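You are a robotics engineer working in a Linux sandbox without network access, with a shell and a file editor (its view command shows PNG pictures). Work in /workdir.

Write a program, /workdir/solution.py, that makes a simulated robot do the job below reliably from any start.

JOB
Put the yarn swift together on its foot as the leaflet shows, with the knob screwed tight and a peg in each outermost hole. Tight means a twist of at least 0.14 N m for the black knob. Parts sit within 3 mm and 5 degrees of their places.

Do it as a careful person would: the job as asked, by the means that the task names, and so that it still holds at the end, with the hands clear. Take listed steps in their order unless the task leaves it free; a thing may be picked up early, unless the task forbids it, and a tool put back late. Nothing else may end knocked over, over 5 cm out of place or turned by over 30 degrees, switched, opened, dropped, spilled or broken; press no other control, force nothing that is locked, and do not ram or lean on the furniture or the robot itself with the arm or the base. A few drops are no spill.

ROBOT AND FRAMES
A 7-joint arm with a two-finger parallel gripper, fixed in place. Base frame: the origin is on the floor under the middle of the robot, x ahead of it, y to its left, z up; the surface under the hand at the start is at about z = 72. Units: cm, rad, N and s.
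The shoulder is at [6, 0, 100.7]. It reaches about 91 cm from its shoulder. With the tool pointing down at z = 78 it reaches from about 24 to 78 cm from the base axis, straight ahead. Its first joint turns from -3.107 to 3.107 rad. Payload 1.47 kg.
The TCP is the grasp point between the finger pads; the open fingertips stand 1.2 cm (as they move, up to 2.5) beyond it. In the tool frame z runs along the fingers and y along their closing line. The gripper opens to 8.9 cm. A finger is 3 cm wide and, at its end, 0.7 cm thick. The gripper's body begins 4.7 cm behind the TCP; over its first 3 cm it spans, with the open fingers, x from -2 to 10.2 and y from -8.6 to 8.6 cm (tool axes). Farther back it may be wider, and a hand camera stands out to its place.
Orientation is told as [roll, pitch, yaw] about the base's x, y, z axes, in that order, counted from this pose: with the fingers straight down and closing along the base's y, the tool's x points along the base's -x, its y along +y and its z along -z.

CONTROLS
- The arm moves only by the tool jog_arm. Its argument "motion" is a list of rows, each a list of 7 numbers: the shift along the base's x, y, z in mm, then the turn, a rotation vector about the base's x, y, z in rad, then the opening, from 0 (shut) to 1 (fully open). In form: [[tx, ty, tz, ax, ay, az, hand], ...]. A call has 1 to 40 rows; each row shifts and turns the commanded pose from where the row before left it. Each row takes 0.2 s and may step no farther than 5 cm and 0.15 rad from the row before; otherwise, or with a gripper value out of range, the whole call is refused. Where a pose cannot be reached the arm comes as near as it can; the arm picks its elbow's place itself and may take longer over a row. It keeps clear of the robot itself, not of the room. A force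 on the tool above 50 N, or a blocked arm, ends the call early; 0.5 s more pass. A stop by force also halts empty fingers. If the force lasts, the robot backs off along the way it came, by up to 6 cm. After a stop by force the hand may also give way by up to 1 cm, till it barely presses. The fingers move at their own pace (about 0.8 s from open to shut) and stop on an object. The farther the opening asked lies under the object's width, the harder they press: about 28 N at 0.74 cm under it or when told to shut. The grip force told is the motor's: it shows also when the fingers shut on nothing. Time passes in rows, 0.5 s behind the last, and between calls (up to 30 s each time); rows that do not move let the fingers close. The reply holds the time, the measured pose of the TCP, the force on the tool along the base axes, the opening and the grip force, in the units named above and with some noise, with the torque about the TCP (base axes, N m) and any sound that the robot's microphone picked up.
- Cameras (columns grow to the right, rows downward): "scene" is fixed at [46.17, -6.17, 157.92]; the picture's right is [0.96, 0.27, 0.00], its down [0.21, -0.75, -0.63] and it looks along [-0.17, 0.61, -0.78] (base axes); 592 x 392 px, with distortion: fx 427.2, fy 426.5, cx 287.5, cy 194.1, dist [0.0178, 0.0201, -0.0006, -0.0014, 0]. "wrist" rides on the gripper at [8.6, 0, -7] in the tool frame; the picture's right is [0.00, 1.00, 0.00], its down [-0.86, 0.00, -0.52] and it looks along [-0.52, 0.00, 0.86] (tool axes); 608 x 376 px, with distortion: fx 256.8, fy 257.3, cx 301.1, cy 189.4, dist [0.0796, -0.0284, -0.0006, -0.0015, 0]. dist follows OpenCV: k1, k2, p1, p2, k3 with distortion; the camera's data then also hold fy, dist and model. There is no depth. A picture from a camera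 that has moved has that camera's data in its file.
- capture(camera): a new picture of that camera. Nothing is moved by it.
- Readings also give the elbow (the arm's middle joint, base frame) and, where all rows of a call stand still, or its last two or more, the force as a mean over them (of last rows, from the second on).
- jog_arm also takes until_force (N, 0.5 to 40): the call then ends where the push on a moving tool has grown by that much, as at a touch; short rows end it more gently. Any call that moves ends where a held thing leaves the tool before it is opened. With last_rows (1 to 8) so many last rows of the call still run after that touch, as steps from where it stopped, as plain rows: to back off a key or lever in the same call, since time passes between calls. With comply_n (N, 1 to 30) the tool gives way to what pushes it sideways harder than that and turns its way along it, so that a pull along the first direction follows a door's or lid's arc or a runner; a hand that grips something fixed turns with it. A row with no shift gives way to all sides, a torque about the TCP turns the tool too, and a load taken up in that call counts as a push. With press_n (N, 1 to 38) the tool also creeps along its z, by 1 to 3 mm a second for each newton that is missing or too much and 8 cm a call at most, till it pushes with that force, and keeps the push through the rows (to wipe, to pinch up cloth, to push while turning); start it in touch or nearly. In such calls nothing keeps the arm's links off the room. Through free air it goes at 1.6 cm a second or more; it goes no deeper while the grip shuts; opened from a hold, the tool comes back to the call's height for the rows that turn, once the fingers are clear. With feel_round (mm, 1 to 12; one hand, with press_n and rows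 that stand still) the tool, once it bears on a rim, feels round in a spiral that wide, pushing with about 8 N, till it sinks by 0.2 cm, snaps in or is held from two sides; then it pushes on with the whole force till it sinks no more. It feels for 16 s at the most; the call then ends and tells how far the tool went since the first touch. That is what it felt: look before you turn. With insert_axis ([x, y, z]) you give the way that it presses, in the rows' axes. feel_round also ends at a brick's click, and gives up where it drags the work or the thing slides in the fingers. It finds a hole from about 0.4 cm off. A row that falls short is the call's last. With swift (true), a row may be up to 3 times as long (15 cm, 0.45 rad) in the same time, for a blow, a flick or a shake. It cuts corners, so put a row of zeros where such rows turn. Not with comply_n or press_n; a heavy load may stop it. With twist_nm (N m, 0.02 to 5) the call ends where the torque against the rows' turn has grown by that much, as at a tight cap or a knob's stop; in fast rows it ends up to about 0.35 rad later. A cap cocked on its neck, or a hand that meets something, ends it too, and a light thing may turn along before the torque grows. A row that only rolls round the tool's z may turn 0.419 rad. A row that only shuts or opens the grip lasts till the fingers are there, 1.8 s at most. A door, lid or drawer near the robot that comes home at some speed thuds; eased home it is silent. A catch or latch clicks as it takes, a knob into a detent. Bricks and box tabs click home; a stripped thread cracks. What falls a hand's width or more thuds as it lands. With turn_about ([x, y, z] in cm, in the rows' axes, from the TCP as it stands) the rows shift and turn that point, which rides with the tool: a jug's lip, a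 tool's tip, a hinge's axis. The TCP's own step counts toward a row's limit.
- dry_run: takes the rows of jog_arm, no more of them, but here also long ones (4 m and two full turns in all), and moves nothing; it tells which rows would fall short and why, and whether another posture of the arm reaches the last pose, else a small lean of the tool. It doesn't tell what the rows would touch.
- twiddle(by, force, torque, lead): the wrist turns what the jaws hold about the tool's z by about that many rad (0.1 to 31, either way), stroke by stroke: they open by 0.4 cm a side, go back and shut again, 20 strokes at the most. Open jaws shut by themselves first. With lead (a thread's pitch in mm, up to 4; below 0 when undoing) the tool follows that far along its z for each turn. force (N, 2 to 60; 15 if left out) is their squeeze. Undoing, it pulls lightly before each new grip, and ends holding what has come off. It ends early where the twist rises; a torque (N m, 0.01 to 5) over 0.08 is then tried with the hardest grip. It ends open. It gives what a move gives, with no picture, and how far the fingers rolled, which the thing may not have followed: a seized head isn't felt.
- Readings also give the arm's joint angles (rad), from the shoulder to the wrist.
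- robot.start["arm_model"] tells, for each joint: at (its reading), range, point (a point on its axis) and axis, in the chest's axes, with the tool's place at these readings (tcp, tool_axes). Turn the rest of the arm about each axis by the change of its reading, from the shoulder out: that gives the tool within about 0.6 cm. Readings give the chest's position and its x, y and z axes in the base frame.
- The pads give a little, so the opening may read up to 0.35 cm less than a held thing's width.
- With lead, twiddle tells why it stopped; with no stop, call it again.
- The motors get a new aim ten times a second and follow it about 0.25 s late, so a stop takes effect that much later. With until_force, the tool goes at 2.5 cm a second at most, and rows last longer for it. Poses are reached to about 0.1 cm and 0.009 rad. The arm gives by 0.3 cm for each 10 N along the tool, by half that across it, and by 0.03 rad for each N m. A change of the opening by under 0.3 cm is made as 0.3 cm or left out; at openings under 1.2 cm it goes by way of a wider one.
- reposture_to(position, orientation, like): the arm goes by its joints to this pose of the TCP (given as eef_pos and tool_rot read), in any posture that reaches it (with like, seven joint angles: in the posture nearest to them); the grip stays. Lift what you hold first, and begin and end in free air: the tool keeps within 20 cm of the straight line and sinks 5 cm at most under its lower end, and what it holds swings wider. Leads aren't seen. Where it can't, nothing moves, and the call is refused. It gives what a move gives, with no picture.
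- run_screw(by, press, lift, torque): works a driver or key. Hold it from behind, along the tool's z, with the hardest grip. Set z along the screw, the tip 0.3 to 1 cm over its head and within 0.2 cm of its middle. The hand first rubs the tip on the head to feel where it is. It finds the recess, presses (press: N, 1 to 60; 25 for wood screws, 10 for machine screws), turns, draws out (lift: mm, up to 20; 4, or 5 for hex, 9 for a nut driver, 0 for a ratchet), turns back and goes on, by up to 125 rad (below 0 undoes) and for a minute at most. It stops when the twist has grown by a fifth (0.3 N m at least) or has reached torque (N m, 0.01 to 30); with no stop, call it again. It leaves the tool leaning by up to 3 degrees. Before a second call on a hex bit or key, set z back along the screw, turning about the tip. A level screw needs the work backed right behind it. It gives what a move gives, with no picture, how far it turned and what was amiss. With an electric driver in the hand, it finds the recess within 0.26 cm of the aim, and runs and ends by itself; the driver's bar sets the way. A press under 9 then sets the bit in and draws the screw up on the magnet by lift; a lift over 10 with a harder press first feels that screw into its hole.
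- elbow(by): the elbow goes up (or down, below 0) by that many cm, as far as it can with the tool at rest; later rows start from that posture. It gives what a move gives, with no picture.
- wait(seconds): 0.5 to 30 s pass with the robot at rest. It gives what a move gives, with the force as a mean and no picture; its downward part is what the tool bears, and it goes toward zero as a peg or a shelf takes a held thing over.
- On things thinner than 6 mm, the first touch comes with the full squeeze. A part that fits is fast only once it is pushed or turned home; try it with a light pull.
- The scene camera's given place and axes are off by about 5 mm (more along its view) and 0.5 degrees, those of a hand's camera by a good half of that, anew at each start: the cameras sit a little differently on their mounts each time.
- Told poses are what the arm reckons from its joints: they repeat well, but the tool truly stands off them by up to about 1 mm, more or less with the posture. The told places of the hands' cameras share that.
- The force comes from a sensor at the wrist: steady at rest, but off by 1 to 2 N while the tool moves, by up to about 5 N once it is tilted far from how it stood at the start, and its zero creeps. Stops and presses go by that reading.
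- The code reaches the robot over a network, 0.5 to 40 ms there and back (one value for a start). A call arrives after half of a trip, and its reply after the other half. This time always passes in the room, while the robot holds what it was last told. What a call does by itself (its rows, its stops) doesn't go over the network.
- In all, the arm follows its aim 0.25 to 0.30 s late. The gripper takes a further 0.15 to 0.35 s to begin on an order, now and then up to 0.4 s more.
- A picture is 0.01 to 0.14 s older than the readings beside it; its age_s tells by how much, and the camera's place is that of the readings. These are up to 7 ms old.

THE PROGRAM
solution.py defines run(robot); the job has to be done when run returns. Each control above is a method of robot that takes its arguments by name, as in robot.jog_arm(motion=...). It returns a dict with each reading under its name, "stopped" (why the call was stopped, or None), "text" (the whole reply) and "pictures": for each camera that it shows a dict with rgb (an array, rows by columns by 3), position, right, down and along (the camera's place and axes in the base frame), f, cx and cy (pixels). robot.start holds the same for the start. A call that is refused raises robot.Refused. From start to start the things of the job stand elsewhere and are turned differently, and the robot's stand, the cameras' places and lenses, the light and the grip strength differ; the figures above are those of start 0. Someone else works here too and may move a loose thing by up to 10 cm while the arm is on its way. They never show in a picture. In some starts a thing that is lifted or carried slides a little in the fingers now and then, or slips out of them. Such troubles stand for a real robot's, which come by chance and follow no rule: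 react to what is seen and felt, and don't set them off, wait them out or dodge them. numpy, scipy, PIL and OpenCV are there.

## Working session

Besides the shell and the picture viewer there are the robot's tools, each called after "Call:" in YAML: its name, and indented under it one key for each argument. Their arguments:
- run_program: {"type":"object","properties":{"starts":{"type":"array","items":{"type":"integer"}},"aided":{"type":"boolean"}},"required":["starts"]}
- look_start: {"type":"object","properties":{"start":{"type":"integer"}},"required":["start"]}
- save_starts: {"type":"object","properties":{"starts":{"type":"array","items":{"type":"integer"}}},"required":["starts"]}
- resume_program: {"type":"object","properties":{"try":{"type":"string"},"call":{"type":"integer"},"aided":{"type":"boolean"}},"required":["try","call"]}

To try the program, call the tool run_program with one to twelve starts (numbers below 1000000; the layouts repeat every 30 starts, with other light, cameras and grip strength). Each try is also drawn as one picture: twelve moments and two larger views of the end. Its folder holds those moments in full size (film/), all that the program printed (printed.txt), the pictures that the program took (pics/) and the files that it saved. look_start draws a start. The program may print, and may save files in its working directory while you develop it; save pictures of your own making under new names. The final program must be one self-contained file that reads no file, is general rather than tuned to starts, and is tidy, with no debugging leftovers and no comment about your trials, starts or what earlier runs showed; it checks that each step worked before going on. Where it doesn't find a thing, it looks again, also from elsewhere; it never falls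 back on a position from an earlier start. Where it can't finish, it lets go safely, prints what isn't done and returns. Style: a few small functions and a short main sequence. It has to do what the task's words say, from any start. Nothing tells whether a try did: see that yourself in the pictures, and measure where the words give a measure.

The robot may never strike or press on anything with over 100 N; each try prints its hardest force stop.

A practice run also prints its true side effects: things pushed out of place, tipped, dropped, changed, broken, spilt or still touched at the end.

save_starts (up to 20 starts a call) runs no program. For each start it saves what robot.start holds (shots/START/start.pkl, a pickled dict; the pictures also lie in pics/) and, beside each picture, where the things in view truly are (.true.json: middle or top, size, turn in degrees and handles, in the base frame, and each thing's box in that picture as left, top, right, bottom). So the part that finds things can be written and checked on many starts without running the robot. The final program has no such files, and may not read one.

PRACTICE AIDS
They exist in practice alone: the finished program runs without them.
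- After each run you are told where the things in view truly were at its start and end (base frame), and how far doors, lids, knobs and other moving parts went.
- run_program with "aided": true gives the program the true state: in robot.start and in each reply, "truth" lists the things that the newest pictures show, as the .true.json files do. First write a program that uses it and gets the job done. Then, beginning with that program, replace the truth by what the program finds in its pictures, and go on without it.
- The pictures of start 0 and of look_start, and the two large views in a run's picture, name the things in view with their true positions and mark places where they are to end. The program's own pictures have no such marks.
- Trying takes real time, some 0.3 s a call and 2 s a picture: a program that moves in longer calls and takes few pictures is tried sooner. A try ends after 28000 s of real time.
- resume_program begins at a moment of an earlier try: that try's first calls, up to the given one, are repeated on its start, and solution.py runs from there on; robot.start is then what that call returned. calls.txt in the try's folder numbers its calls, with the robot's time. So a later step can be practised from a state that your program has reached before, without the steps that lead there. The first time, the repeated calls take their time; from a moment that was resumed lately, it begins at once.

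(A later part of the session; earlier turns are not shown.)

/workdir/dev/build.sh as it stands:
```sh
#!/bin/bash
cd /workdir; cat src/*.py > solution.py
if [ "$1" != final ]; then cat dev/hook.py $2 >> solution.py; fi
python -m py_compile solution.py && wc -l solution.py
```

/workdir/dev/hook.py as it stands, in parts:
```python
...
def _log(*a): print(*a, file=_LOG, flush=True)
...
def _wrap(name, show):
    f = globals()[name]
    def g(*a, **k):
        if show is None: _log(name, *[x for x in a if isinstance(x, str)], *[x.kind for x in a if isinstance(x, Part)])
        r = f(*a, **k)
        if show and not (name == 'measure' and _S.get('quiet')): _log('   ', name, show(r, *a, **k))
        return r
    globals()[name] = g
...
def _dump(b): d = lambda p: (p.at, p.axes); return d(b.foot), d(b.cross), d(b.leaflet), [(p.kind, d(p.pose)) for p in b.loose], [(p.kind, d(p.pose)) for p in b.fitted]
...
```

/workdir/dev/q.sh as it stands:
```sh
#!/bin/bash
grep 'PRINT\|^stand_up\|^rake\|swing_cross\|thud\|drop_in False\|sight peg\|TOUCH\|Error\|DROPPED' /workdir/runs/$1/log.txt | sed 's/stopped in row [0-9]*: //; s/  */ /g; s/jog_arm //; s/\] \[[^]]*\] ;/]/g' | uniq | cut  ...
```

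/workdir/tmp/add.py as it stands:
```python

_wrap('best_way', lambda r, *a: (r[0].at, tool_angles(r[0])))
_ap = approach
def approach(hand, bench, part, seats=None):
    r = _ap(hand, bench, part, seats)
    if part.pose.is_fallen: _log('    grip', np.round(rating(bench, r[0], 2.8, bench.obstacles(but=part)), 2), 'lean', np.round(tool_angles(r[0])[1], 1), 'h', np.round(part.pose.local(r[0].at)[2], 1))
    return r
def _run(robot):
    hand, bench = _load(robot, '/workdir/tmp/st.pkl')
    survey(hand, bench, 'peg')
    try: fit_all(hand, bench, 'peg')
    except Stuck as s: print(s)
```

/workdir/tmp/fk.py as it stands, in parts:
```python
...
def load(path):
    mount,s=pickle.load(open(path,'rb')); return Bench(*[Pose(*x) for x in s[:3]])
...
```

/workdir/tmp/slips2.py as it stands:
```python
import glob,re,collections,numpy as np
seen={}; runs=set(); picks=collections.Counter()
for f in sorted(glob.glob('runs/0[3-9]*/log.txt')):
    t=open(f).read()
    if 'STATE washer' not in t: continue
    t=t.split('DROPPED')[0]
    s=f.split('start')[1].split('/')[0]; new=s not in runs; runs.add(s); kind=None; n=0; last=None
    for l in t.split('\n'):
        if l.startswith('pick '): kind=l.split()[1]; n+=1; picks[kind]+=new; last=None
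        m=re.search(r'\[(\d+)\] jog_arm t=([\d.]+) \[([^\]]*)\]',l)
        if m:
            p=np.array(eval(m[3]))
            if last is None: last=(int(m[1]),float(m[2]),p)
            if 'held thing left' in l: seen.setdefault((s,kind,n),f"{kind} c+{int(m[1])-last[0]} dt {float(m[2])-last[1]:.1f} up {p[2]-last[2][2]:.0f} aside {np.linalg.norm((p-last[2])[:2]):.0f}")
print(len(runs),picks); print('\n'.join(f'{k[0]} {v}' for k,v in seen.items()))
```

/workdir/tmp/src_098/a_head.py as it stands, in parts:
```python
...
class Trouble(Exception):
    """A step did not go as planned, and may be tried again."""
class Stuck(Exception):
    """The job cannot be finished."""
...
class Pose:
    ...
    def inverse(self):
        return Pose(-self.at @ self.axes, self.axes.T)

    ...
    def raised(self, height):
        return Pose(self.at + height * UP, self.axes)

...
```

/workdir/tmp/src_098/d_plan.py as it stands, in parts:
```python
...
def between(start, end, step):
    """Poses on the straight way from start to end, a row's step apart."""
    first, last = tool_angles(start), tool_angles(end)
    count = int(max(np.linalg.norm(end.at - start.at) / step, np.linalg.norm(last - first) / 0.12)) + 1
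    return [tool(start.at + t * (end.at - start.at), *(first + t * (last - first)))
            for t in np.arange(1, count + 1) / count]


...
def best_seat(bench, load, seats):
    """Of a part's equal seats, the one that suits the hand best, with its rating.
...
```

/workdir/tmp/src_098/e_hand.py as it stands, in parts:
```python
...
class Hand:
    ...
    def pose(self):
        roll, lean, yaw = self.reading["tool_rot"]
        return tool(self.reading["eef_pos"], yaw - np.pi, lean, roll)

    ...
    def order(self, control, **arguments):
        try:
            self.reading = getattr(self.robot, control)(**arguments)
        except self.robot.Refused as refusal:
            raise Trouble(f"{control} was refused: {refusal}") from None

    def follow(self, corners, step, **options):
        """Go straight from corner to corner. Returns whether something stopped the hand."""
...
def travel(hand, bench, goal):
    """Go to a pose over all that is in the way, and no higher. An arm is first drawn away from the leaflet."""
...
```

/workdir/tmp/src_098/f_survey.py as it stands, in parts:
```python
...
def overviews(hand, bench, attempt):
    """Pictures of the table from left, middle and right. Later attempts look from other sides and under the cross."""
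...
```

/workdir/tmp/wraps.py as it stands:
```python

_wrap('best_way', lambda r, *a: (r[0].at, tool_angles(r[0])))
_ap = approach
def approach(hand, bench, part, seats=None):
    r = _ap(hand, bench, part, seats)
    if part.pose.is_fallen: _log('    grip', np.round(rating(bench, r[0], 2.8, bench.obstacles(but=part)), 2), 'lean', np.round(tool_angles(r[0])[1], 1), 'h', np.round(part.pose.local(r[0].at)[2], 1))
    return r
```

```bash
cd /workdir && python tmp/slips2.py | tr '\n' '|'
```

```text
136 Counter({'peg': 550, 'knob': 166, 'dark': 151, 'pale': 150, 'washer': 148})|1 pale c+3 dt 5.4 up 10 aside 9|11 washer c+3 dt 4.8 up 9 aside 3|13 pale c+3 dt 4.6 up 10 aside 1|14 washer c+2 dt 3.0 up 3 aside 0|14 pale c+2 dt 2.9 up 3 aside 0|35 washer c+3 dt 5.1 up 9 aside 3|35 washer c+2 dt 3.6 up 3 aside 0|30 pale c+2 dt 3.5 up 3 aside 0|41 washer c+2 dt 3.1 up 3 aside 0|43 pale c+3 dt 5.1 up 10 aside 3|36 dark c+2 dt 3.0 up 3 aside 0|94 dark c+3 dt 5.3 up 10 aside 7|120 dark c+3 dt 4.8 up 10 aside 0|131 dark c+3 dt 4.8 up 10 aside 2|150 dark c+2 dt 2.8 up 3 aside 0|152 pale c+3 dt 4.8 up 10 aside 1|156 knob c+126 dt 293.7 up 9 aside 9|156 peg c+3 dt 7.6 up 10 aside 30|182 washer c+3 dt 5.7 up 9 aside 17|183 washer c+3 dt 5.0 up 9 aside 5|218 dark c+2 dt 3.4 up 3 aside 0|220 dark c+3 dt 5.7 up 10 aside 6|193 pale c+3 dt 4.6 up 10 aside 1|217 pale c+3 dt 4.7 up 10 aside 1|217 peg c+3 dt 7.8 up 10 aside 13|251 dark c+2 dt 2.9 up 3 aside 0|281 washer c+3 dt 4.8 up 9 aside 5|281 washer c+3 dt 5.3 up 10 aside 2|281 washer c+11 dt 18.9 up 9 aside 17|281 washer c+3 dt 5.6 up 10 aside 6|282 dark c+3 dt 4.9 up 10 aside 2|
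```

```bash
cd /workdir
cat > tmp/drop3.py <<'EOF'
_ins = insert
def insert(hand, bench, seats):
    if hand.load.kind == 'peg':
        rng = _S.setdefault('rng', np.random.default_rng(int(abs(hand.mount[0]) * 1e6)))
        _S.setdefault('k', rng.integers(1, 5)); _S['pegs'] = _S.get('pegs', 0) + 1
        if _S['pegs'] == _S['k']:
            goal = (bench.cross @ best_seat(bench, hand.load, seats)[1] @ hand.load.pose.inverse()).raised(4)
            got = []; hand.move = lambda *c, **k: got.extend(c); travel(hand, bench, goal); del hand.move
            poses = [hand.pose]
            for c in got: poses += between(poses[-1], c, 1.0)
            n = min(int(2 + rng.uniform(0, 1) ** 1.5 * 16), len(poses) - 4)
            hand.follow([p for p in got[:1] if poses[n].at[2] > p.at[2] - .1] + [poses[n]], 3.5)
            hand.opening, hand.load = 2.8, None
            hand.follow([poses[n + 3]], 0.6); _log('DROPPED', _S['n'], n); hand.order('wait', seconds=2.0); raise Trouble('let go on purpose')
    _ins(hand, bench, seats)
_wrap('rake_out', None)
EOF
cat > tmp/stop.py <<'EOF'
_sv = survey
def survey(hand, bench, in_work=None):
    if _S.get('pegs', 0) and _S['pegs'] >= _S['k']:
        try: _sv(hand, bench, in_work)
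        except Stuck as s: _log('STUCK', s)
        else:
            for a in (1, 2): overviews(hand, bench, a)
        _pk.dump((hand.mount, _dump(bench), bench.sockets), open('state_drop.pkl', 'wb')); raise Stuck('stop')
    _sv(hand, bench, in_work)
EOF
cat tmp/wraps.py tmp/drop3.py tmp/stop.py > tmp/add.py; dev/build.sh dev tmp/add.py
```

```text
1633 solution.py
```

Call:
run_program:
  starts: [75,76,77,78,79,80,81,82,83,84,306,309]
  aided: true

```text
start 75: the program ran to its end; ended at 909 s after 347 calls; force stops 0; side effects: none; picture: runs/099_start75/film.png
truly, at the start (base frame, cm): brass washer middle [43.6, 16.1, 73.4], turned -41.0 degrees; dark swift arm middle [20.7, 53.7, 72.9], turned -47.0 degrees; pale swift arm middle [15.1, 59.3, 72.9], turned -39.0 degrees; swift peg middle [56.0, 27.7, 77.5], turned -41.0 degrees; swift peg middle [53.1, 30.2, 77.5], turned -41.0 degrees; swift peg middle [53.6, 24.8, 77.5], turned -41.0 degrees; swift peg middle [50.7, 27.3, 77.5], turned -41.0 degrees; black knob middle [42.4, 39.9, 73.0], turned -28.0 degrees
truly, at the end (base frame, cm): dark swift arm middle [34.3, 37.1, 78.6], turned 15.0 degrees; pale swift arm middle [34.3, 37.1, 78.6], turned -75.0 degrees; swift peg middle [47.8, 20.4, 73.3], turned -114.0 degrees; swift peg middle [53.1, 30.2, 77.5], turned -41.0 degrees; swift peg middle [30.1, 52.8, 83.0], turned -76.0 degrees; swift peg middle [38.5, 21.5, 83.0], turned -48.0 degrees; black knob middle [34.3, 37.1, 80.6], turned -89.0 degrees; peg board middle [46.5, 19.5, 73.0], turned -41.0 degrees; leaflet middle [57.0, 52.4, 85.3], turned -44.0 degrees
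truly, parts that move: light switch rocker turns from -7 (shut) to 7 (open) degrees: 7 at the start, 7 to 7 on the way, 7 at the end
a part slipped out of the fingers; looking again
a part slipped out of the fingers; looking again
the peg has slid in the fingers; looking again
let go on purpose; looking again
Not done: peg (stop)

start 76: the program ran to its end; ended at 626 s after 210 calls; force stops 0; side effects: sw peg2 on the floor; picture: runs/099_start76/film.png
truly, at the start (base frame, cm): brass washer middle [44.1, 24.6, 73.4], turned -44.0 degrees; dark swift arm middle [27.4, 50.1, 72.9], turned 107.0 degrees; pale swift arm middle [22.0, 71.2, 72.9], turned -48.0 degrees; swift peg middle [57.2, 35.4, 77.5], turned -44.0 degrees; swift peg middle [54.5, 38.1, 77.5], turned -44.0 degrees; swift peg middle [54.5, 32.7, 77.5], turned -44.0 degrees; swift peg middle [51.8, 35.3, 77.5], turned -44.0 degrees; black knob middle [38.9, 33.1, 73.0], turned -61.0 degrees; peg board middle [47.2, 27.9, 73.0], turned -44.0 degrees; leaflet middle [57.3, 60.2, 85.3], turned -45.0 degrees
truly, at the end (base frame, cm): dark swift arm middle [34.3, 44.2, 78.6], turned 83.0 degrees; pale swift arm middle [34.3, 44.2, 78.6], turned -6.0 degrees; swift peg middle [58.1, 43.1, 77.5], turned -26.0 degrees; swift peg middle [41.0, 45.3, 72.9], turned -177.0 degrees; swift peg middle [45.1, 48.8, 72.9], turned 148.0 degrees; black knob middle [34.3, 44.2, 80.6], turned -19.0 degrees; peg board middle [48.9, 34.6, 73.0], turned -39.0 degrees; leaflet middle [57.3, 60.2, 85.3], turned -45.0 degrees
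the peg has slid in the fingers; looking again
let go on purpose; looking again
Not done: peg (stop)

start 77: the program ran to its end; ended at 641 s after 223 calls; force stops 0; side effects: none; picture: runs/099_start77/film.png
truly, at the start (base frame, cm): brass washer middle [43.0, 26.3, 73.4], turned -58.0 degrees; dark swift arm middle [29.0, 61.6, 72.9], turned -48.0 degrees; pale swift arm middle [19.9, 65.0, 72.9], turned -46.0 degrees; swift peg middle [58.4, 33.7, 77.5], turned -58.0 degrees; swift peg middle [56.4, 36.9, 77.5], turned -58.0 degrees; swift peg middle [55.2, 31.7, 77.5], turned -58.0 degrees; swift peg middle [53.1, 34.9, 77.5], turned -58.0 degrees; black knob middle [27.8, 44.7, 73.0], turned -61.0 degrees
truly, at the end (base frame, cm): dark swift arm middle [37.8, 40.7, 78.6], turned 24.0 degrees; pale swift arm middle [37.8, 40.7, 78.6], turned -67.0 degrees; swift peg middle [58.4, 33.7, 77.5], turned -58.0 degrees; swift peg middle [64.1, 36.5, 72.9], turned 42.0 degrees; swift peg middle [55.2, 31.7, 77.5], turned -58.0 degrees; swift peg middle [53.1, 34.9, 77.5], turned -58.0 degrees; black knob middle [37.8, 40.7, 80.6], turned -169.0 degrees; peg board middle [46.9, 28.7, 73.0], turned -58.0 degrees; leaflet middle [60.4, 55.7, 85.3], turned -46.0 degrees
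truly, parts that move: light switch rocker turns from -7 (shut) to 7 (open) degrees: 7 at the start, 7 to 7 on the way, 7 at the end
a part slipped out of the fingers; looking again
a part slipped out of the fingers; looking again
let go on purpose; looking again
Not done: peg (stop)

start 78: the program ran to its end; ended at 637 s after 216 calls; force stops 0; side effects: none; picture: runs/099_start78/film.png
truly, at the start (base frame, cm): brass washer middle [42.2, 29.1, 73.4], turned -33.0 degrees; dark swift arm middle [28.6, 47.2, 72.9], turned 176.0 degrees; pale swift arm middle [28.6, 71.4, 72.9], turned -46.0 degrees; swift peg middle [53.1, 42.2, 77.5], turned -33.0 degrees; swift peg middle [49.9, 44.2, 77.5], turned -33.0 degrees; swift peg middle [51.0, 39.0, 77.5], turned -33.0 degrees; swift peg middle [47.8, 41.1, 77.5], turned -33.0 degrees; black knob middle [44.8, 15.8, 73.0], turned 9.0 degrees
truly, at the end (base frame, cm): dark swift arm middle [37.9, 40.7, 78.6], turned 52.0 degrees; pale swift arm middle [37.9, 40.7, 78.6], turned -39.0 degrees; swift peg middle [53.1, 42.2, 77.5], turned -33.0 degrees; swift peg middle [49.9, 44.2, 77.5], turned -33.0 degrees; swift peg middle [51.0, 39.0, 77.5], turned -33.0 degrees; swift peg middle [46.2, 46.0, 76.8], turned -49.0 degrees; black knob middle [37.8, 40.7, 80.6], turned 40.0 degrees; peg board middle [44.6, 32.9, 73.0], turned -33.0 degrees; leaflet middle [59.4, 57.1, 85.3], turned -46.0 degrees
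truly, parts that move: light switch rocker turns from -7 (shut) to 7 (open) degrees: 7 at the start, 7 to 7 on the way, 7 at the end
a part slipped out of the fingers; looking again
let go on purpose; looking again
Not done: peg (stop)

start 79: the program ran to its end; ended at 570 s after 179 calls; force stops 0; side effects: none; picture: runs/099_start79/film.png
truly, at the start (base frame, cm): brass washer middle [53.3, 20.7, 73.4], turned -23.0 degrees; dark swift arm middle [35.3, 39.4, 72.9], turned -18.0 degrees; pale swift arm middle [28.8, 56.4, 72.9], turned -39.0 degrees; swift peg middle [61.5, 35.6, 77.5], turned -23.0 degrees; swift peg middle [58.0, 37.0, 77.5], turned -23.0 degrees; swift peg middle [60.1, 32.1, 77.5], turned -23.0 degrees; swift peg middle [56.5, 33.5, 77.5], turned -23.0 degrees; black knob middle [53.5, 6.9, 73.0], turned -93.0 degrees; leaflet middle [65.3, 52.3, 85.3], turned -46.0 degrees; peg board middle [55.0, 24.9, 73.0], turned -23.0 degrees
truly, at the end (base frame, cm): dark swift arm middle [45.0, 33.6, 78.6], turned -127.0 degrees; pale swift arm middle [45.0, 33.6, 78.6], turned -37.0 degrees; swift peg middle [61.5, 35.6, 77.5], turned -23.0 degrees; swift peg middle [58.0, 37.0, 77.5], turned -23.0 degrees; swift peg middle [54.8, 39.1, 72.9], turned -69.0 degrees; swift peg middle [56.5, 33.5, 77.5], turned -23.0 degrees; black knob middle [44.9, 33.6, 80.6], turned -60.0 degrees; peg board middle [55.0, 24.9, 73.0], turned -23.0 degrees; leaflet middle [65.3, 52.3, 85.3], turned -46.0 degrees
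let go on purpose; looking again
Not done: peg (stop)

start 80: the program ran to its end; ended at 585 s after 195 calls; force stops 0; side effects: none; picture: runs/099_start80/film.png
truly, at the start (base frame, cm): brass washer middle [53.7, 25.8, 73.4], turned -47.0 degrees; dark swift arm middle [34.0, 60.0, 72.9], turned -46.0 degrees; pale swift arm middle [26.0, 60.2, 72.9], turned 132.0 degrees; swift peg middle [67.4, 35.9, 77.5], turned -47.0 degrees; swift peg middle [64.8, 38.7, 77.5], turned -47.0 degrees; swift peg middle [64.6, 33.3, 77.5], turned -47.0 degrees; swift peg middle [62.0, 36.1, 77.5], turned -47.0 degrees; black knob middle [59.0, 32.8, 73.4], turned -168.0 degrees
truly, at the end (base frame, cm): dark swift arm middle [44.9, 40.7, 78.6], turned 30.0 degrees; pale swift arm middle [44.9, 40.7, 78.6], turned 120.0 degrees; swift peg middle [67.5, 35.9, 77.5], turned -48.0 degrees; swift peg middle [64.9, 38.7, 77.5], turned -48.0 degrees; swift peg middle [64.7, 33.3, 77.5], turned -39.0 degrees; swift peg middle [62.1, 36.1, 77.5], turned -48.0 degrees; black knob middle [44.9, 40.7, 80.6], turned -87.0 degrees; peg board middle [57.0, 28.9, 73.0], turned -48.0 degrees; leaflet middle [67.2, 55.3, 85.3], turned -43.0 degrees
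let go on purpose; looking again
Not done: peg (stop)

start 81: the program ran to its end; ended at 779 s after 293 calls; force stops 0; side effects: none; picture: runs/099_start81/film.png
truly, at the start (base frame, cm): brass washer middle [34.6, 25.1, 73.4], turned -45.0 degrees; dark swift arm middle [13.3, 60.8, 72.9], turned -43.0 degrees; pale swift arm middle [14.9, 70.7, 72.9], turned -43.0 degrees; swift peg middle [47.9, 35.7, 77.5], turned -45.0 degrees; swift peg middle [45.3, 38.4, 77.5], turned -45.0 degrees; swift peg middle [45.2, 33.0, 77.5], turned -45.0 degrees; swift peg middle [42.6, 35.7, 77.5], turned -45.0 degrees; black knob middle [23.4, 28.3, 73.0], turned -62.0 degrees; peg board middle [37.8, 28.3, 73.0], turned -45.0 degrees
truly, at the end (base frame, cm): dark swift arm middle [27.2, 44.2, 78.6], turned -67.0 degrees; pale swift arm middle [27.2, 44.2, 78.6], turned 23.0 degrees; swift peg middle [47.7, 35.8, 77.5], turned -37.0 degrees; swift peg middle [42.2, 50.5, 83.0], turned 67.0 degrees; swift peg middle [45.0, 33.2, 77.5], turned -43.0 degrees; swift peg middle [42.4, 35.8, 77.5], turned -45.0 degrees; black knob middle [27.2, 44.2, 80.6], turned -107.0 degrees; peg board middle [37.6, 28.4, 73.0], turned -45.0 degrees; leaflet middle [50.0, 58.9, 85.3], turned -49.0 degrees
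the peg has slid in the fingers; looking again
let go on purpose; looking again
Not done: peg (stop)

start 82: the program ran to its end; ended at 542 s after 177 calls; force stops 0; side effects: none; picture: runs/099_start82/film.png
truly, at the start (base frame, cm): brass washer middle [58.6, 16.3, 73.4], turned -45.0 degrees; dark swift arm middle [36.2, 53.1, 72.9], turned -44.0 degrees; pale swift arm middle [35.6, 61.7, 72.9], turned 131.0 degrees; swift peg middle [71.9, 27.0, 77.5], turned -45.0 degrees; swift peg middle [69.2, 29.7, 77.5], turned -45.0 degrees; swift peg middle [69.2, 24.3, 77.5], turned -45.0 degrees; swift peg middle [66.5, 27.0, 77.5], turned -45.0 degrees; black knob middle [53.1, 47.1, 73.0], turned -102.0 degrees
truly, at the end (base frame, cm): dark swift arm middle [48.5, 37.1, 78.6], turned 15.0 degrees; pale swift arm middle [48.5, 37.1, 78.6], turned 105.0 degrees; swift peg middle [71.9, 27.0, 77.5], turned -45.0 degrees; swift peg middle [69.2, 29.6, 77.5], turned -45.0 degrees; swift peg middle [69.1, 24.2, 77.5], turned -49.0 degrees; swift peg middle [66.5, 26.9, 77.5], turned -45.0 degrees; black knob middle [48.4, 37.1, 80.6], turned -42.0 degrees; peg board middle [61.8, 19.5, 73.0], turned -45.0 degrees; leaflet middle [71.2, 50.7, 85.3], turned -46.0 degrees
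truly, parts that move: light switch rocker turns from -7 (shut) to 7 (open) degrees: 7 at the start, 7 to 7 on the way, 7 at the end
let go on purpose; looking again
Not done: peg (stop)

start 83: the program ran to its end; ended at 755 s after 272 calls; force stops 0; side effects: none; picture: runs/099_start83/film.png
truly, at the start (base frame, cm): brass washer middle [45.7, 28.7, 73.4], turned -52.0 degrees; dark swift arm middle [25.4, 54.4, 72.9], turned -46.0 degrees; pale swift arm middle [19.6, 63.7, 72.9], turned -41.0 degrees; swift peg middle [60.2, 37.6, 77.5], turned -52.0 degrees; swift peg middle [57.8, 40.6, 77.5], turned -52.0 degrees; swift peg middle [57.2, 35.3, 77.5], turned -52.0 degrees; swift peg middle [54.8, 38.3, 77.5], turned -52.0 degrees; black knob middle [32.7, 30.4, 73.0], turned -167.0 degrees
truly, at the end (base frame, cm): dark swift arm middle [37.9, 40.7, 78.6], turned 38.0 degrees; pale swift arm middle [37.9, 40.6, 78.6], turned -52.0 degrees; swift peg middle [60.2, 37.6, 77.5], turned -52.0 degrees; swift peg middle [57.8, 40.6, 77.5], turned -52.0 degrees; swift peg middle [50.6, 47.7, 72.9], turned 96.0 degrees; swift peg middle [50.4, 41.1, 72.9], turned 93.0 degrees; black knob middle [37.8, 40.7, 80.6], turned -66.0 degrees; peg board middle [49.2, 31.5, 73.0], turned -52.0 degrees; leaflet middle [61.6, 55.9, 85.3], turned -46.0 degrees
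truly, parts that move: light switch rocker turns from -7 (shut) to 7 (open) degrees: 7 at the start, 7 to 7 on the way, 7 at the end
a part slipped out of the fingers; looking again
a part slipped out of the fingers; looking again
a part slipped out of the fingers; looking again
the peg has slid in the fingers; looking again
let go on purpose; looking again
Not done: peg (stop)

start 84: the program ran to its end; ended at 924 s after 334 calls; force stops 0; side effects: none; picture: runs/099_start84/film.png
truly, at the start (base frame, cm): brass washer middle [58.8, 22.2, 73.4], turned -20.0 degrees; dark swift arm middle [38.8, 58.0, 72.9], turned -49.0 degrees; pale swift arm middle [31.3, 60.6, 72.9], turned -40.0 degrees; swift peg middle [66.2, 37.5, 77.5], turned -20.0 degrees; swift peg middle [62.7, 38.8, 77.5], turned -20.0 degrees; swift peg middle [65.0, 33.9, 77.5], turned -20.0 degrees; swift peg middle [61.4, 35.2, 77.5], turned -20.0 degrees; black knob middle [50.5, 11.7, 73.0], turned -68.0 degrees; peg board middle [60.3, 26.4, 73.0], turned -20.0 degrees
truly, at the end (base frame, cm): dark swift arm middle [48.5, 37.1, 78.6], turned -135.0 degrees; pale swift arm middle [48.5, 37.1, 78.6], turned -45.0 degrees; swift peg middle [66.2, 37.5, 77.5], turned -20.0 degrees; swift peg middle [54.2, 41.9, 84.5], turned 0.0 degrees; swift peg middle [37.0, 25.6, 83.0], turned -125.0 degrees; swift peg middle [60.0, 48.6, 83.0], turned -44.0 degrees; black knob middle [48.4, 37.1, 80.6], turned -61.0 degrees; peg board middle [60.3, 26.5, 73.0], turned -20.0 degrees; leaflet middle [71.1, 53.1, 85.3], turned -47.0 degrees
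a part slipped out of the fingers; looking again
the knob has moved; looking again
the peg has slid in the fingers; looking again
let go on purpose; looking again
Not done: peg (stop)

start 306: the program ran to its end; ended at 737 s after 281 calls; force stops 0; side effects: none; picture: runs/099_start306/film.png
truly, at the start (base frame, cm): brass washer middle [47.7, 22.3, 73.4], turned -36.0 degrees; dark swift arm middle [25.3, 56.4, 72.9], turned -45.0 degrees; pale swift arm middle [23.8, 64.3, 72.9], turned -42.0 degrees; swift peg middle [59.2, 34.9, 77.5], turned -36.0 degrees; swift peg middle [56.1, 37.1, 77.5], turned -36.0 degrees; swift peg middle [56.9, 31.8, 77.5], turned -36.0 degrees; swift peg middle [53.9, 34.0, 77.5], turned -36.0 degrees; black knob middle [39.5, 31.2, 73.0], turned -159.0 degrees; peg board middle [50.3, 26.0, 73.0], turned -36.0 degrees
truly, at the end (base frame, cm): dark swift arm middle [37.9, 40.7, 78.6], turned 45.0 degrees; pale swift arm middle [37.9, 40.7, 78.6], turned -44.0 degrees; swift peg middle [26.3, 52.1, 83.0], turned 32.0 degrees; swift peg middle [56.1, 37.1, 77.5], turned -45.0 degrees; swift peg middle [26.6, 29.1, 83.0], turned 59.0 degrees; swift peg middle [49.2, 52.3, 83.0], turned 71.0 degrees; black knob middle [37.8, 40.7, 80.6], turned 177.0 degrees; peg board middle [50.3, 26.0, 73.0], turned -36.0 degrees; leaflet middle [60.3, 56.5, 85.3], turned -42.0 degrees
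truly, parts that move: light switch rocker turns from -7 (shut) to 7 (open) degrees: 7 at the start, 7 to 7 on the way, 7 at the end
let go on purpose; looking again
Not done: peg (stop)

start 309: the program ran to its end; ended at 558 s after 186 calls; force stops 0; side effects: none; picture: runs/099_start309/film.png
truly, at the start (base frame, cm): brass washer middle [37.9, 22.7, 73.4], turned -52.0 degrees; dark swift arm middle [17.9, 56.6, 72.9], turned -46.0 degrees; pale swift arm middle [21.8, 71.6, 72.9], turned 125.0 degrees; swift peg middle [52.4, 31.6, 77.5], turned -52.0 degrees; swift peg middle [50.1, 34.6, 77.5], turned -52.0 degrees; swift peg middle [49.4, 29.3, 77.5], turned -52.0 degrees; swift peg middle [47.1, 32.3, 77.5], turned -52.0 degrees; black knob middle [35.2, 50.1, 73.0], turned 72.0 degrees; peg board middle [41.5, 25.5, 73.0], turned -52.0 degrees
truly, at the end (base frame, cm): dark swift arm middle [30.7, 40.7, 78.6], turned 6.0 degrees; pale swift arm middle [30.7, 40.7, 78.6], turned 96.0 degrees; swift peg middle [52.4, 31.6, 77.5], turned -52.0 degrees; swift peg middle [50.1, 34.6, 77.5], turned -52.0 degrees; swift peg middle [45.2, 34.8, 77.0], turned -67.0 degrees; swift peg middle [47.1, 32.3, 77.5], turned -52.0 degrees; black knob middle [30.8, 40.7, 80.6], turned 111.0 degrees; peg board middle [41.5, 25.5, 73.0], turned -52.0 degrees; leaflet middle [53.2, 57.3, 85.3], turned -46.0 degrees
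let go on purpose; looking again
Not done: peg (stop)
```

```bash
cd /workdir; python tmp/slips2.py | tail -9 | tr '\n' '|'; echo; for r in runs/099_*; do echo "${r##*start} $(grep DROPPED $r/log.txt) $(grep STUCK $r/log.txt) $(sed -n '/DROPPED/,$p' $r/log.txt | grep 'sight peg' | tail -1 | sed 's/  */ /g; s/\] \[[^]]*\] ;/]/g')"; done; sed -n '/STATE peg/,/DROPPED/p' runs/099_start76/log.txt | sed 's/stopped in row [0-9]*: //; s/  */ /g; s/jog_arm //' | grep -v 'foot\|is_seated\|share 0.[01]' | cut -c1-150 | tail -42
```

```text
75 dark c+3 dt 5.4 up 10 aside 3|75 pale c+3 dt 5.0 up 10 aside 3|77 washer c+3 dt 5.6 up 9 aside 13|77 pale c+3 dt 5.0 up 10 aside 3|78 pale c+3 dt 5.0 up 10 aside 3|83 dark c+2 dt 3.1 up 3 aside 0|83 dark c+3 dt 4.7 up 10 aside 1|83 peg c+3 dt 8.2 up 9 aside 10|84 pale c+3 dt 4.8 up 10 aside 1|
306 DROPPED 253 4   sight peg [56.2 37.19 72.5 ]
309 DROPPED 157 15   sight peg [52.27 31.57 72.5 ] [49.95 34.56 72.5 ] [46.95 32.25 72.5 ] [45.05 34.78 72.5 ]
75 DROPPED 314 10   sight peg [52.3 18.24 72.98] [53.12 30.1 72.5 ]
76 DROPPED 174 5 STUCK not found: peg  sight peg [42.25 44.55 72.99] [57.95 43.06 72.5 ] [41.07 40.29 73.02]
77 DROPPED 195 6   sight peg [60.77 40.25 72.99] [58.38 33.74 72.5 ] [55.14 31.73 72.5 ] [53.12 34.94 72.5 ]
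78 DROPPED 188 12   sight peg [49.9 44.12 72.5 ] [51.01 38.85 72.5 ] [53.11 42.06 72.5 ] [46.44 45.81 72.5 ]
79 DROPPED 150 16   sight peg [56.46 33.55 72.5 ] [57.99 37.03 72.5 ] [61.45 35.57 72.5 ] [59.41 40.85 72.94]
80 DROPPED 166 5   sight peg [62.08 36.03 72.5 ] [64.9 38.57 72.5 ] [64.61 33.23 72.5 ] [67.48 35.75 72.5 ]
81 DROPPED 265 2   sight peg [42.51 35.98 72.5 ] [45.19 33.34 72.5 ] [47.88 35.92 72.5 ]
82 DROPPED 148 3   sight peg [66.44 26.96 72.5 ] [69.13 29.68 72.5 ] [71.82 27.02 72.5 ] [69.08 24.19 72.5 ]
83 DROPPED 242 12   sight peg [55.55 48.13 73.01] [45.4 40.8 72.96] [60.14 37.61 72.5 ] [57.79 40.6 72.5 ]
84 DROPPED 295 16 STUCK not found: peg  sight peg [66.14 37.66 72.5 ]
STATE peg 137
pick peg
 [139] pic 37 [47.33, 32.6, 92.6] [0.0, 0.099, -1.569]
 [141] pic 38 [61.48, 32.58, 92.61] [0.0, 0.099, -1.569]
 measure peg [54.46 32.64 72.5 ] ang 0.0 tilt 0.0 moved [0.06 0.02 0. ] share 0.78 views 2 | err [-0.04 -0.06 0. ] truetilt 0
 [143] pic 39 [54.43, 32.54, 87.03] [0.0, 0.099, -1.569]
 measure peg [54.48 32.65 72.5 ] ang 0.0 tilt 0.0 moved [0.02 0.01 0. ] share 0.96 views 1 | err [-0.02 -0.05 0. ] truetilt 0
 [144] t=471.2 [54.45, 32.57, 82.6] F [0.0, 0.7, 0.0] w 2.81 
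insert
 [148] pic 40 [34.72, 60.45, 92.13] [0.0, 0.101, 3.025]
 measure peg [34.75 60.03 82.08] ang 173.3 tilt 2.6 moved [-0.04 -0.41 0.06] share 0.95 views 1 | err [-0.13 -0.04 -0.02] truetilt 3
PRINT the peg has slid in the fingers; looking again
put_down
 [150] pic 41 [54.49, 31.32, 86.53] [-0.045, 0.1, -1.583]
 measure peg [54.57 31.35 76.68] ang -90.4 tilt 0.9 moved [ 0.53 -0.04 0.25] share 0.98 views 1 | err [-0.1 -0.06 -0.02] truetilt 1
 centred_on_hole [54.49 32.66 72.5 ] shift [0.02 0.02 0. ] False
 [153] t=492.5 [54.54, 32.71, 82.35] F [-0.1, 0.8, -0.2] w 1.68 
 let_go peg [54.47 32.7 72.5 ] F [-0.1, 0.8, -0.2]
survey peg
 [159] pic 42 [17.25, 55.32, 105.88] [0.002, 0.002, -0.771]
 [161] pic 43 [33.46, 47.74, 106.06] [0.002, 0.115, -2.349]
 [163] pic 44 [44.97, 29.36, 106.09] [-0.002, 0.004, 2.358]
 find_cross [172.]
 measure cross [34.21 44.13 77.7 ] ang 173.3 tilt 0.0 moved [-0.01 -0.01 0. ] share 0.82 views 3 | err [-0.09 -0.07 0. ] truetilt 0
 measure peg [36.51 59.8 77.58] ang 173.3 tilt 0.5 moved [ 0.4 -0.42 -0.42] share 0.23 views 3 | err [-18.01 21.74 5.08] truetilt 0
 sight peg [51.73 35.32 72.5 ] [-0.07 -0.08 0. ] ; [54.37 38.03 72.5 ] [-0.13 -0.07 0. ] ; [57.09 35.37 72.5 ] [-0.11 -0.03 0. ] ; [54.42 32.68 72.5 ]
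pick peg
 [165] pic 45 [51.6, 42.28, 92.56] [0.002, 0.1, 3.14]
 [167] pic 46 [51.64, 28.37, 92.65] [0.002, 0.1, 3.14]
 measure peg [51.75 35.35 72.5 ] ang 0.0 tilt 0.0 moved [0.02 0.03 0. ] share 0.87 views 2 | err [-0.05 -0.05 0. ] truetilt 0
 [169] pic 47 [51.65, 35.35, 87.05] [0.002, 0.099, -3.137]
 measure peg [51.74 35.36 72.5 ] ang 0.0 tilt 0.0 moved [-0.01 0.01 0. ] share 0.96 views 1 | err [-0.06 -0.04 0. ] truetilt 0
 [170] t=528.6 [51.68, 35.36, 82.6] F [0.3, 0.4, -0.3] w 2.76 
DROPPED 174 5
```

```bash
cd /workdir && cat dev/build.sh && dev/build.sh final && md5sum solution.py && wc -l solution.py src/*.py && diff -r src tmp/src_098 && echo same
```

```text
#!/bin/bash
cd /workdir; cat src/*.py > solution.py
if [ "$1" != final ]; then cat dev/hook.py $2 >> solution.py; fi
python -m py_compile solution.py && wc -l solution.py
1516 solution.py
d7ac8f0d692656bc4d5a2df4c29761bd  solution.py
  1516 solution.py
   173 src/a_head.py
   290 src/b_view.py
   105 src/c_find.py
   227 src/d_plan.py
   129 src/e_hand.py
   149 src/f_survey.py
   443 src/g_steps.py
  3032 total
same
```

```bash
cd /workdir; ls; ls dev tmp | head -150
```

```text
__pycache__
data
dev
pics
runs
shots
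solution.py
src
start0
tmp
dev:
aim.py
armpick.py
ba.py
base.py
build.sh
cal2.py
cam.py
col.py
cons.py
ed.py
ed2.py
exp.py
foot.py
foot2.py
grid.py
holes.py
holes2.py
hook.py
inhand.py
knobs.py
l.sh
land.py
lay.py
leaf.py
lib.py
miss.py
missov.py
mkhold.py
mont.py
ov.py
p.sh
pegov.py
pegs.py
prof.py
q.sh
sagstat.py
seated.py
show.py
slid.py
slides.py
sum.sh
swing.py
t1.py
t2.py
t3.py
t4.py
t5.py
t6.py
tr.py
v.py
v2.py

tmp:
a.png
add.py
af.py
af2.py
ap.py
armerr.py
armpick.pkl
b.png
b_view_old.py
c1.py
c2.py
c3.py
c4.py
c5.py
c6.py
cases.pkl
cons_any.pkl
cons_chroma.pkl
cons_half.pkl
cons_rb.pkl
cons_rg.pkl
cyc.py
darkD.pkl
drop.py
drop2.py
drop3.py
ds.py
e1.py
f_new.txt
f_old.txt
feas.py
feas_after.txt
feas_before.txt
fk.py
fs.py
gr.py
ih.py
ins.pkl
k1.py
k2.py
kb.py
kick.py
kp.py
lf.py
lf2.py
lg.py
lg2.py
lg3.py
lg4.py
lg5.py
lg6.py
ly.pkl
ly.py
m_scene0.png
m_scene1.png
m_wrist0.png
m_wrist1.png
mk.py
mk2.py
mkcases.py
p72.py
pb.py
pb2.py
pf.pkl
pf.py
post.py
r20.py
rel.py
resume_peg.py
seated.pkl
slid.pkl
slips.py
slips2.py
src_037
src_038
src_046
src_053
src_056
src_062
src_076
src_085
src_089
src_090
src_091
src_093
src_098
st.pkl
stop.py
swing.pkl
t.py
tidy.py
v.py
wraps.py
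x.py
```

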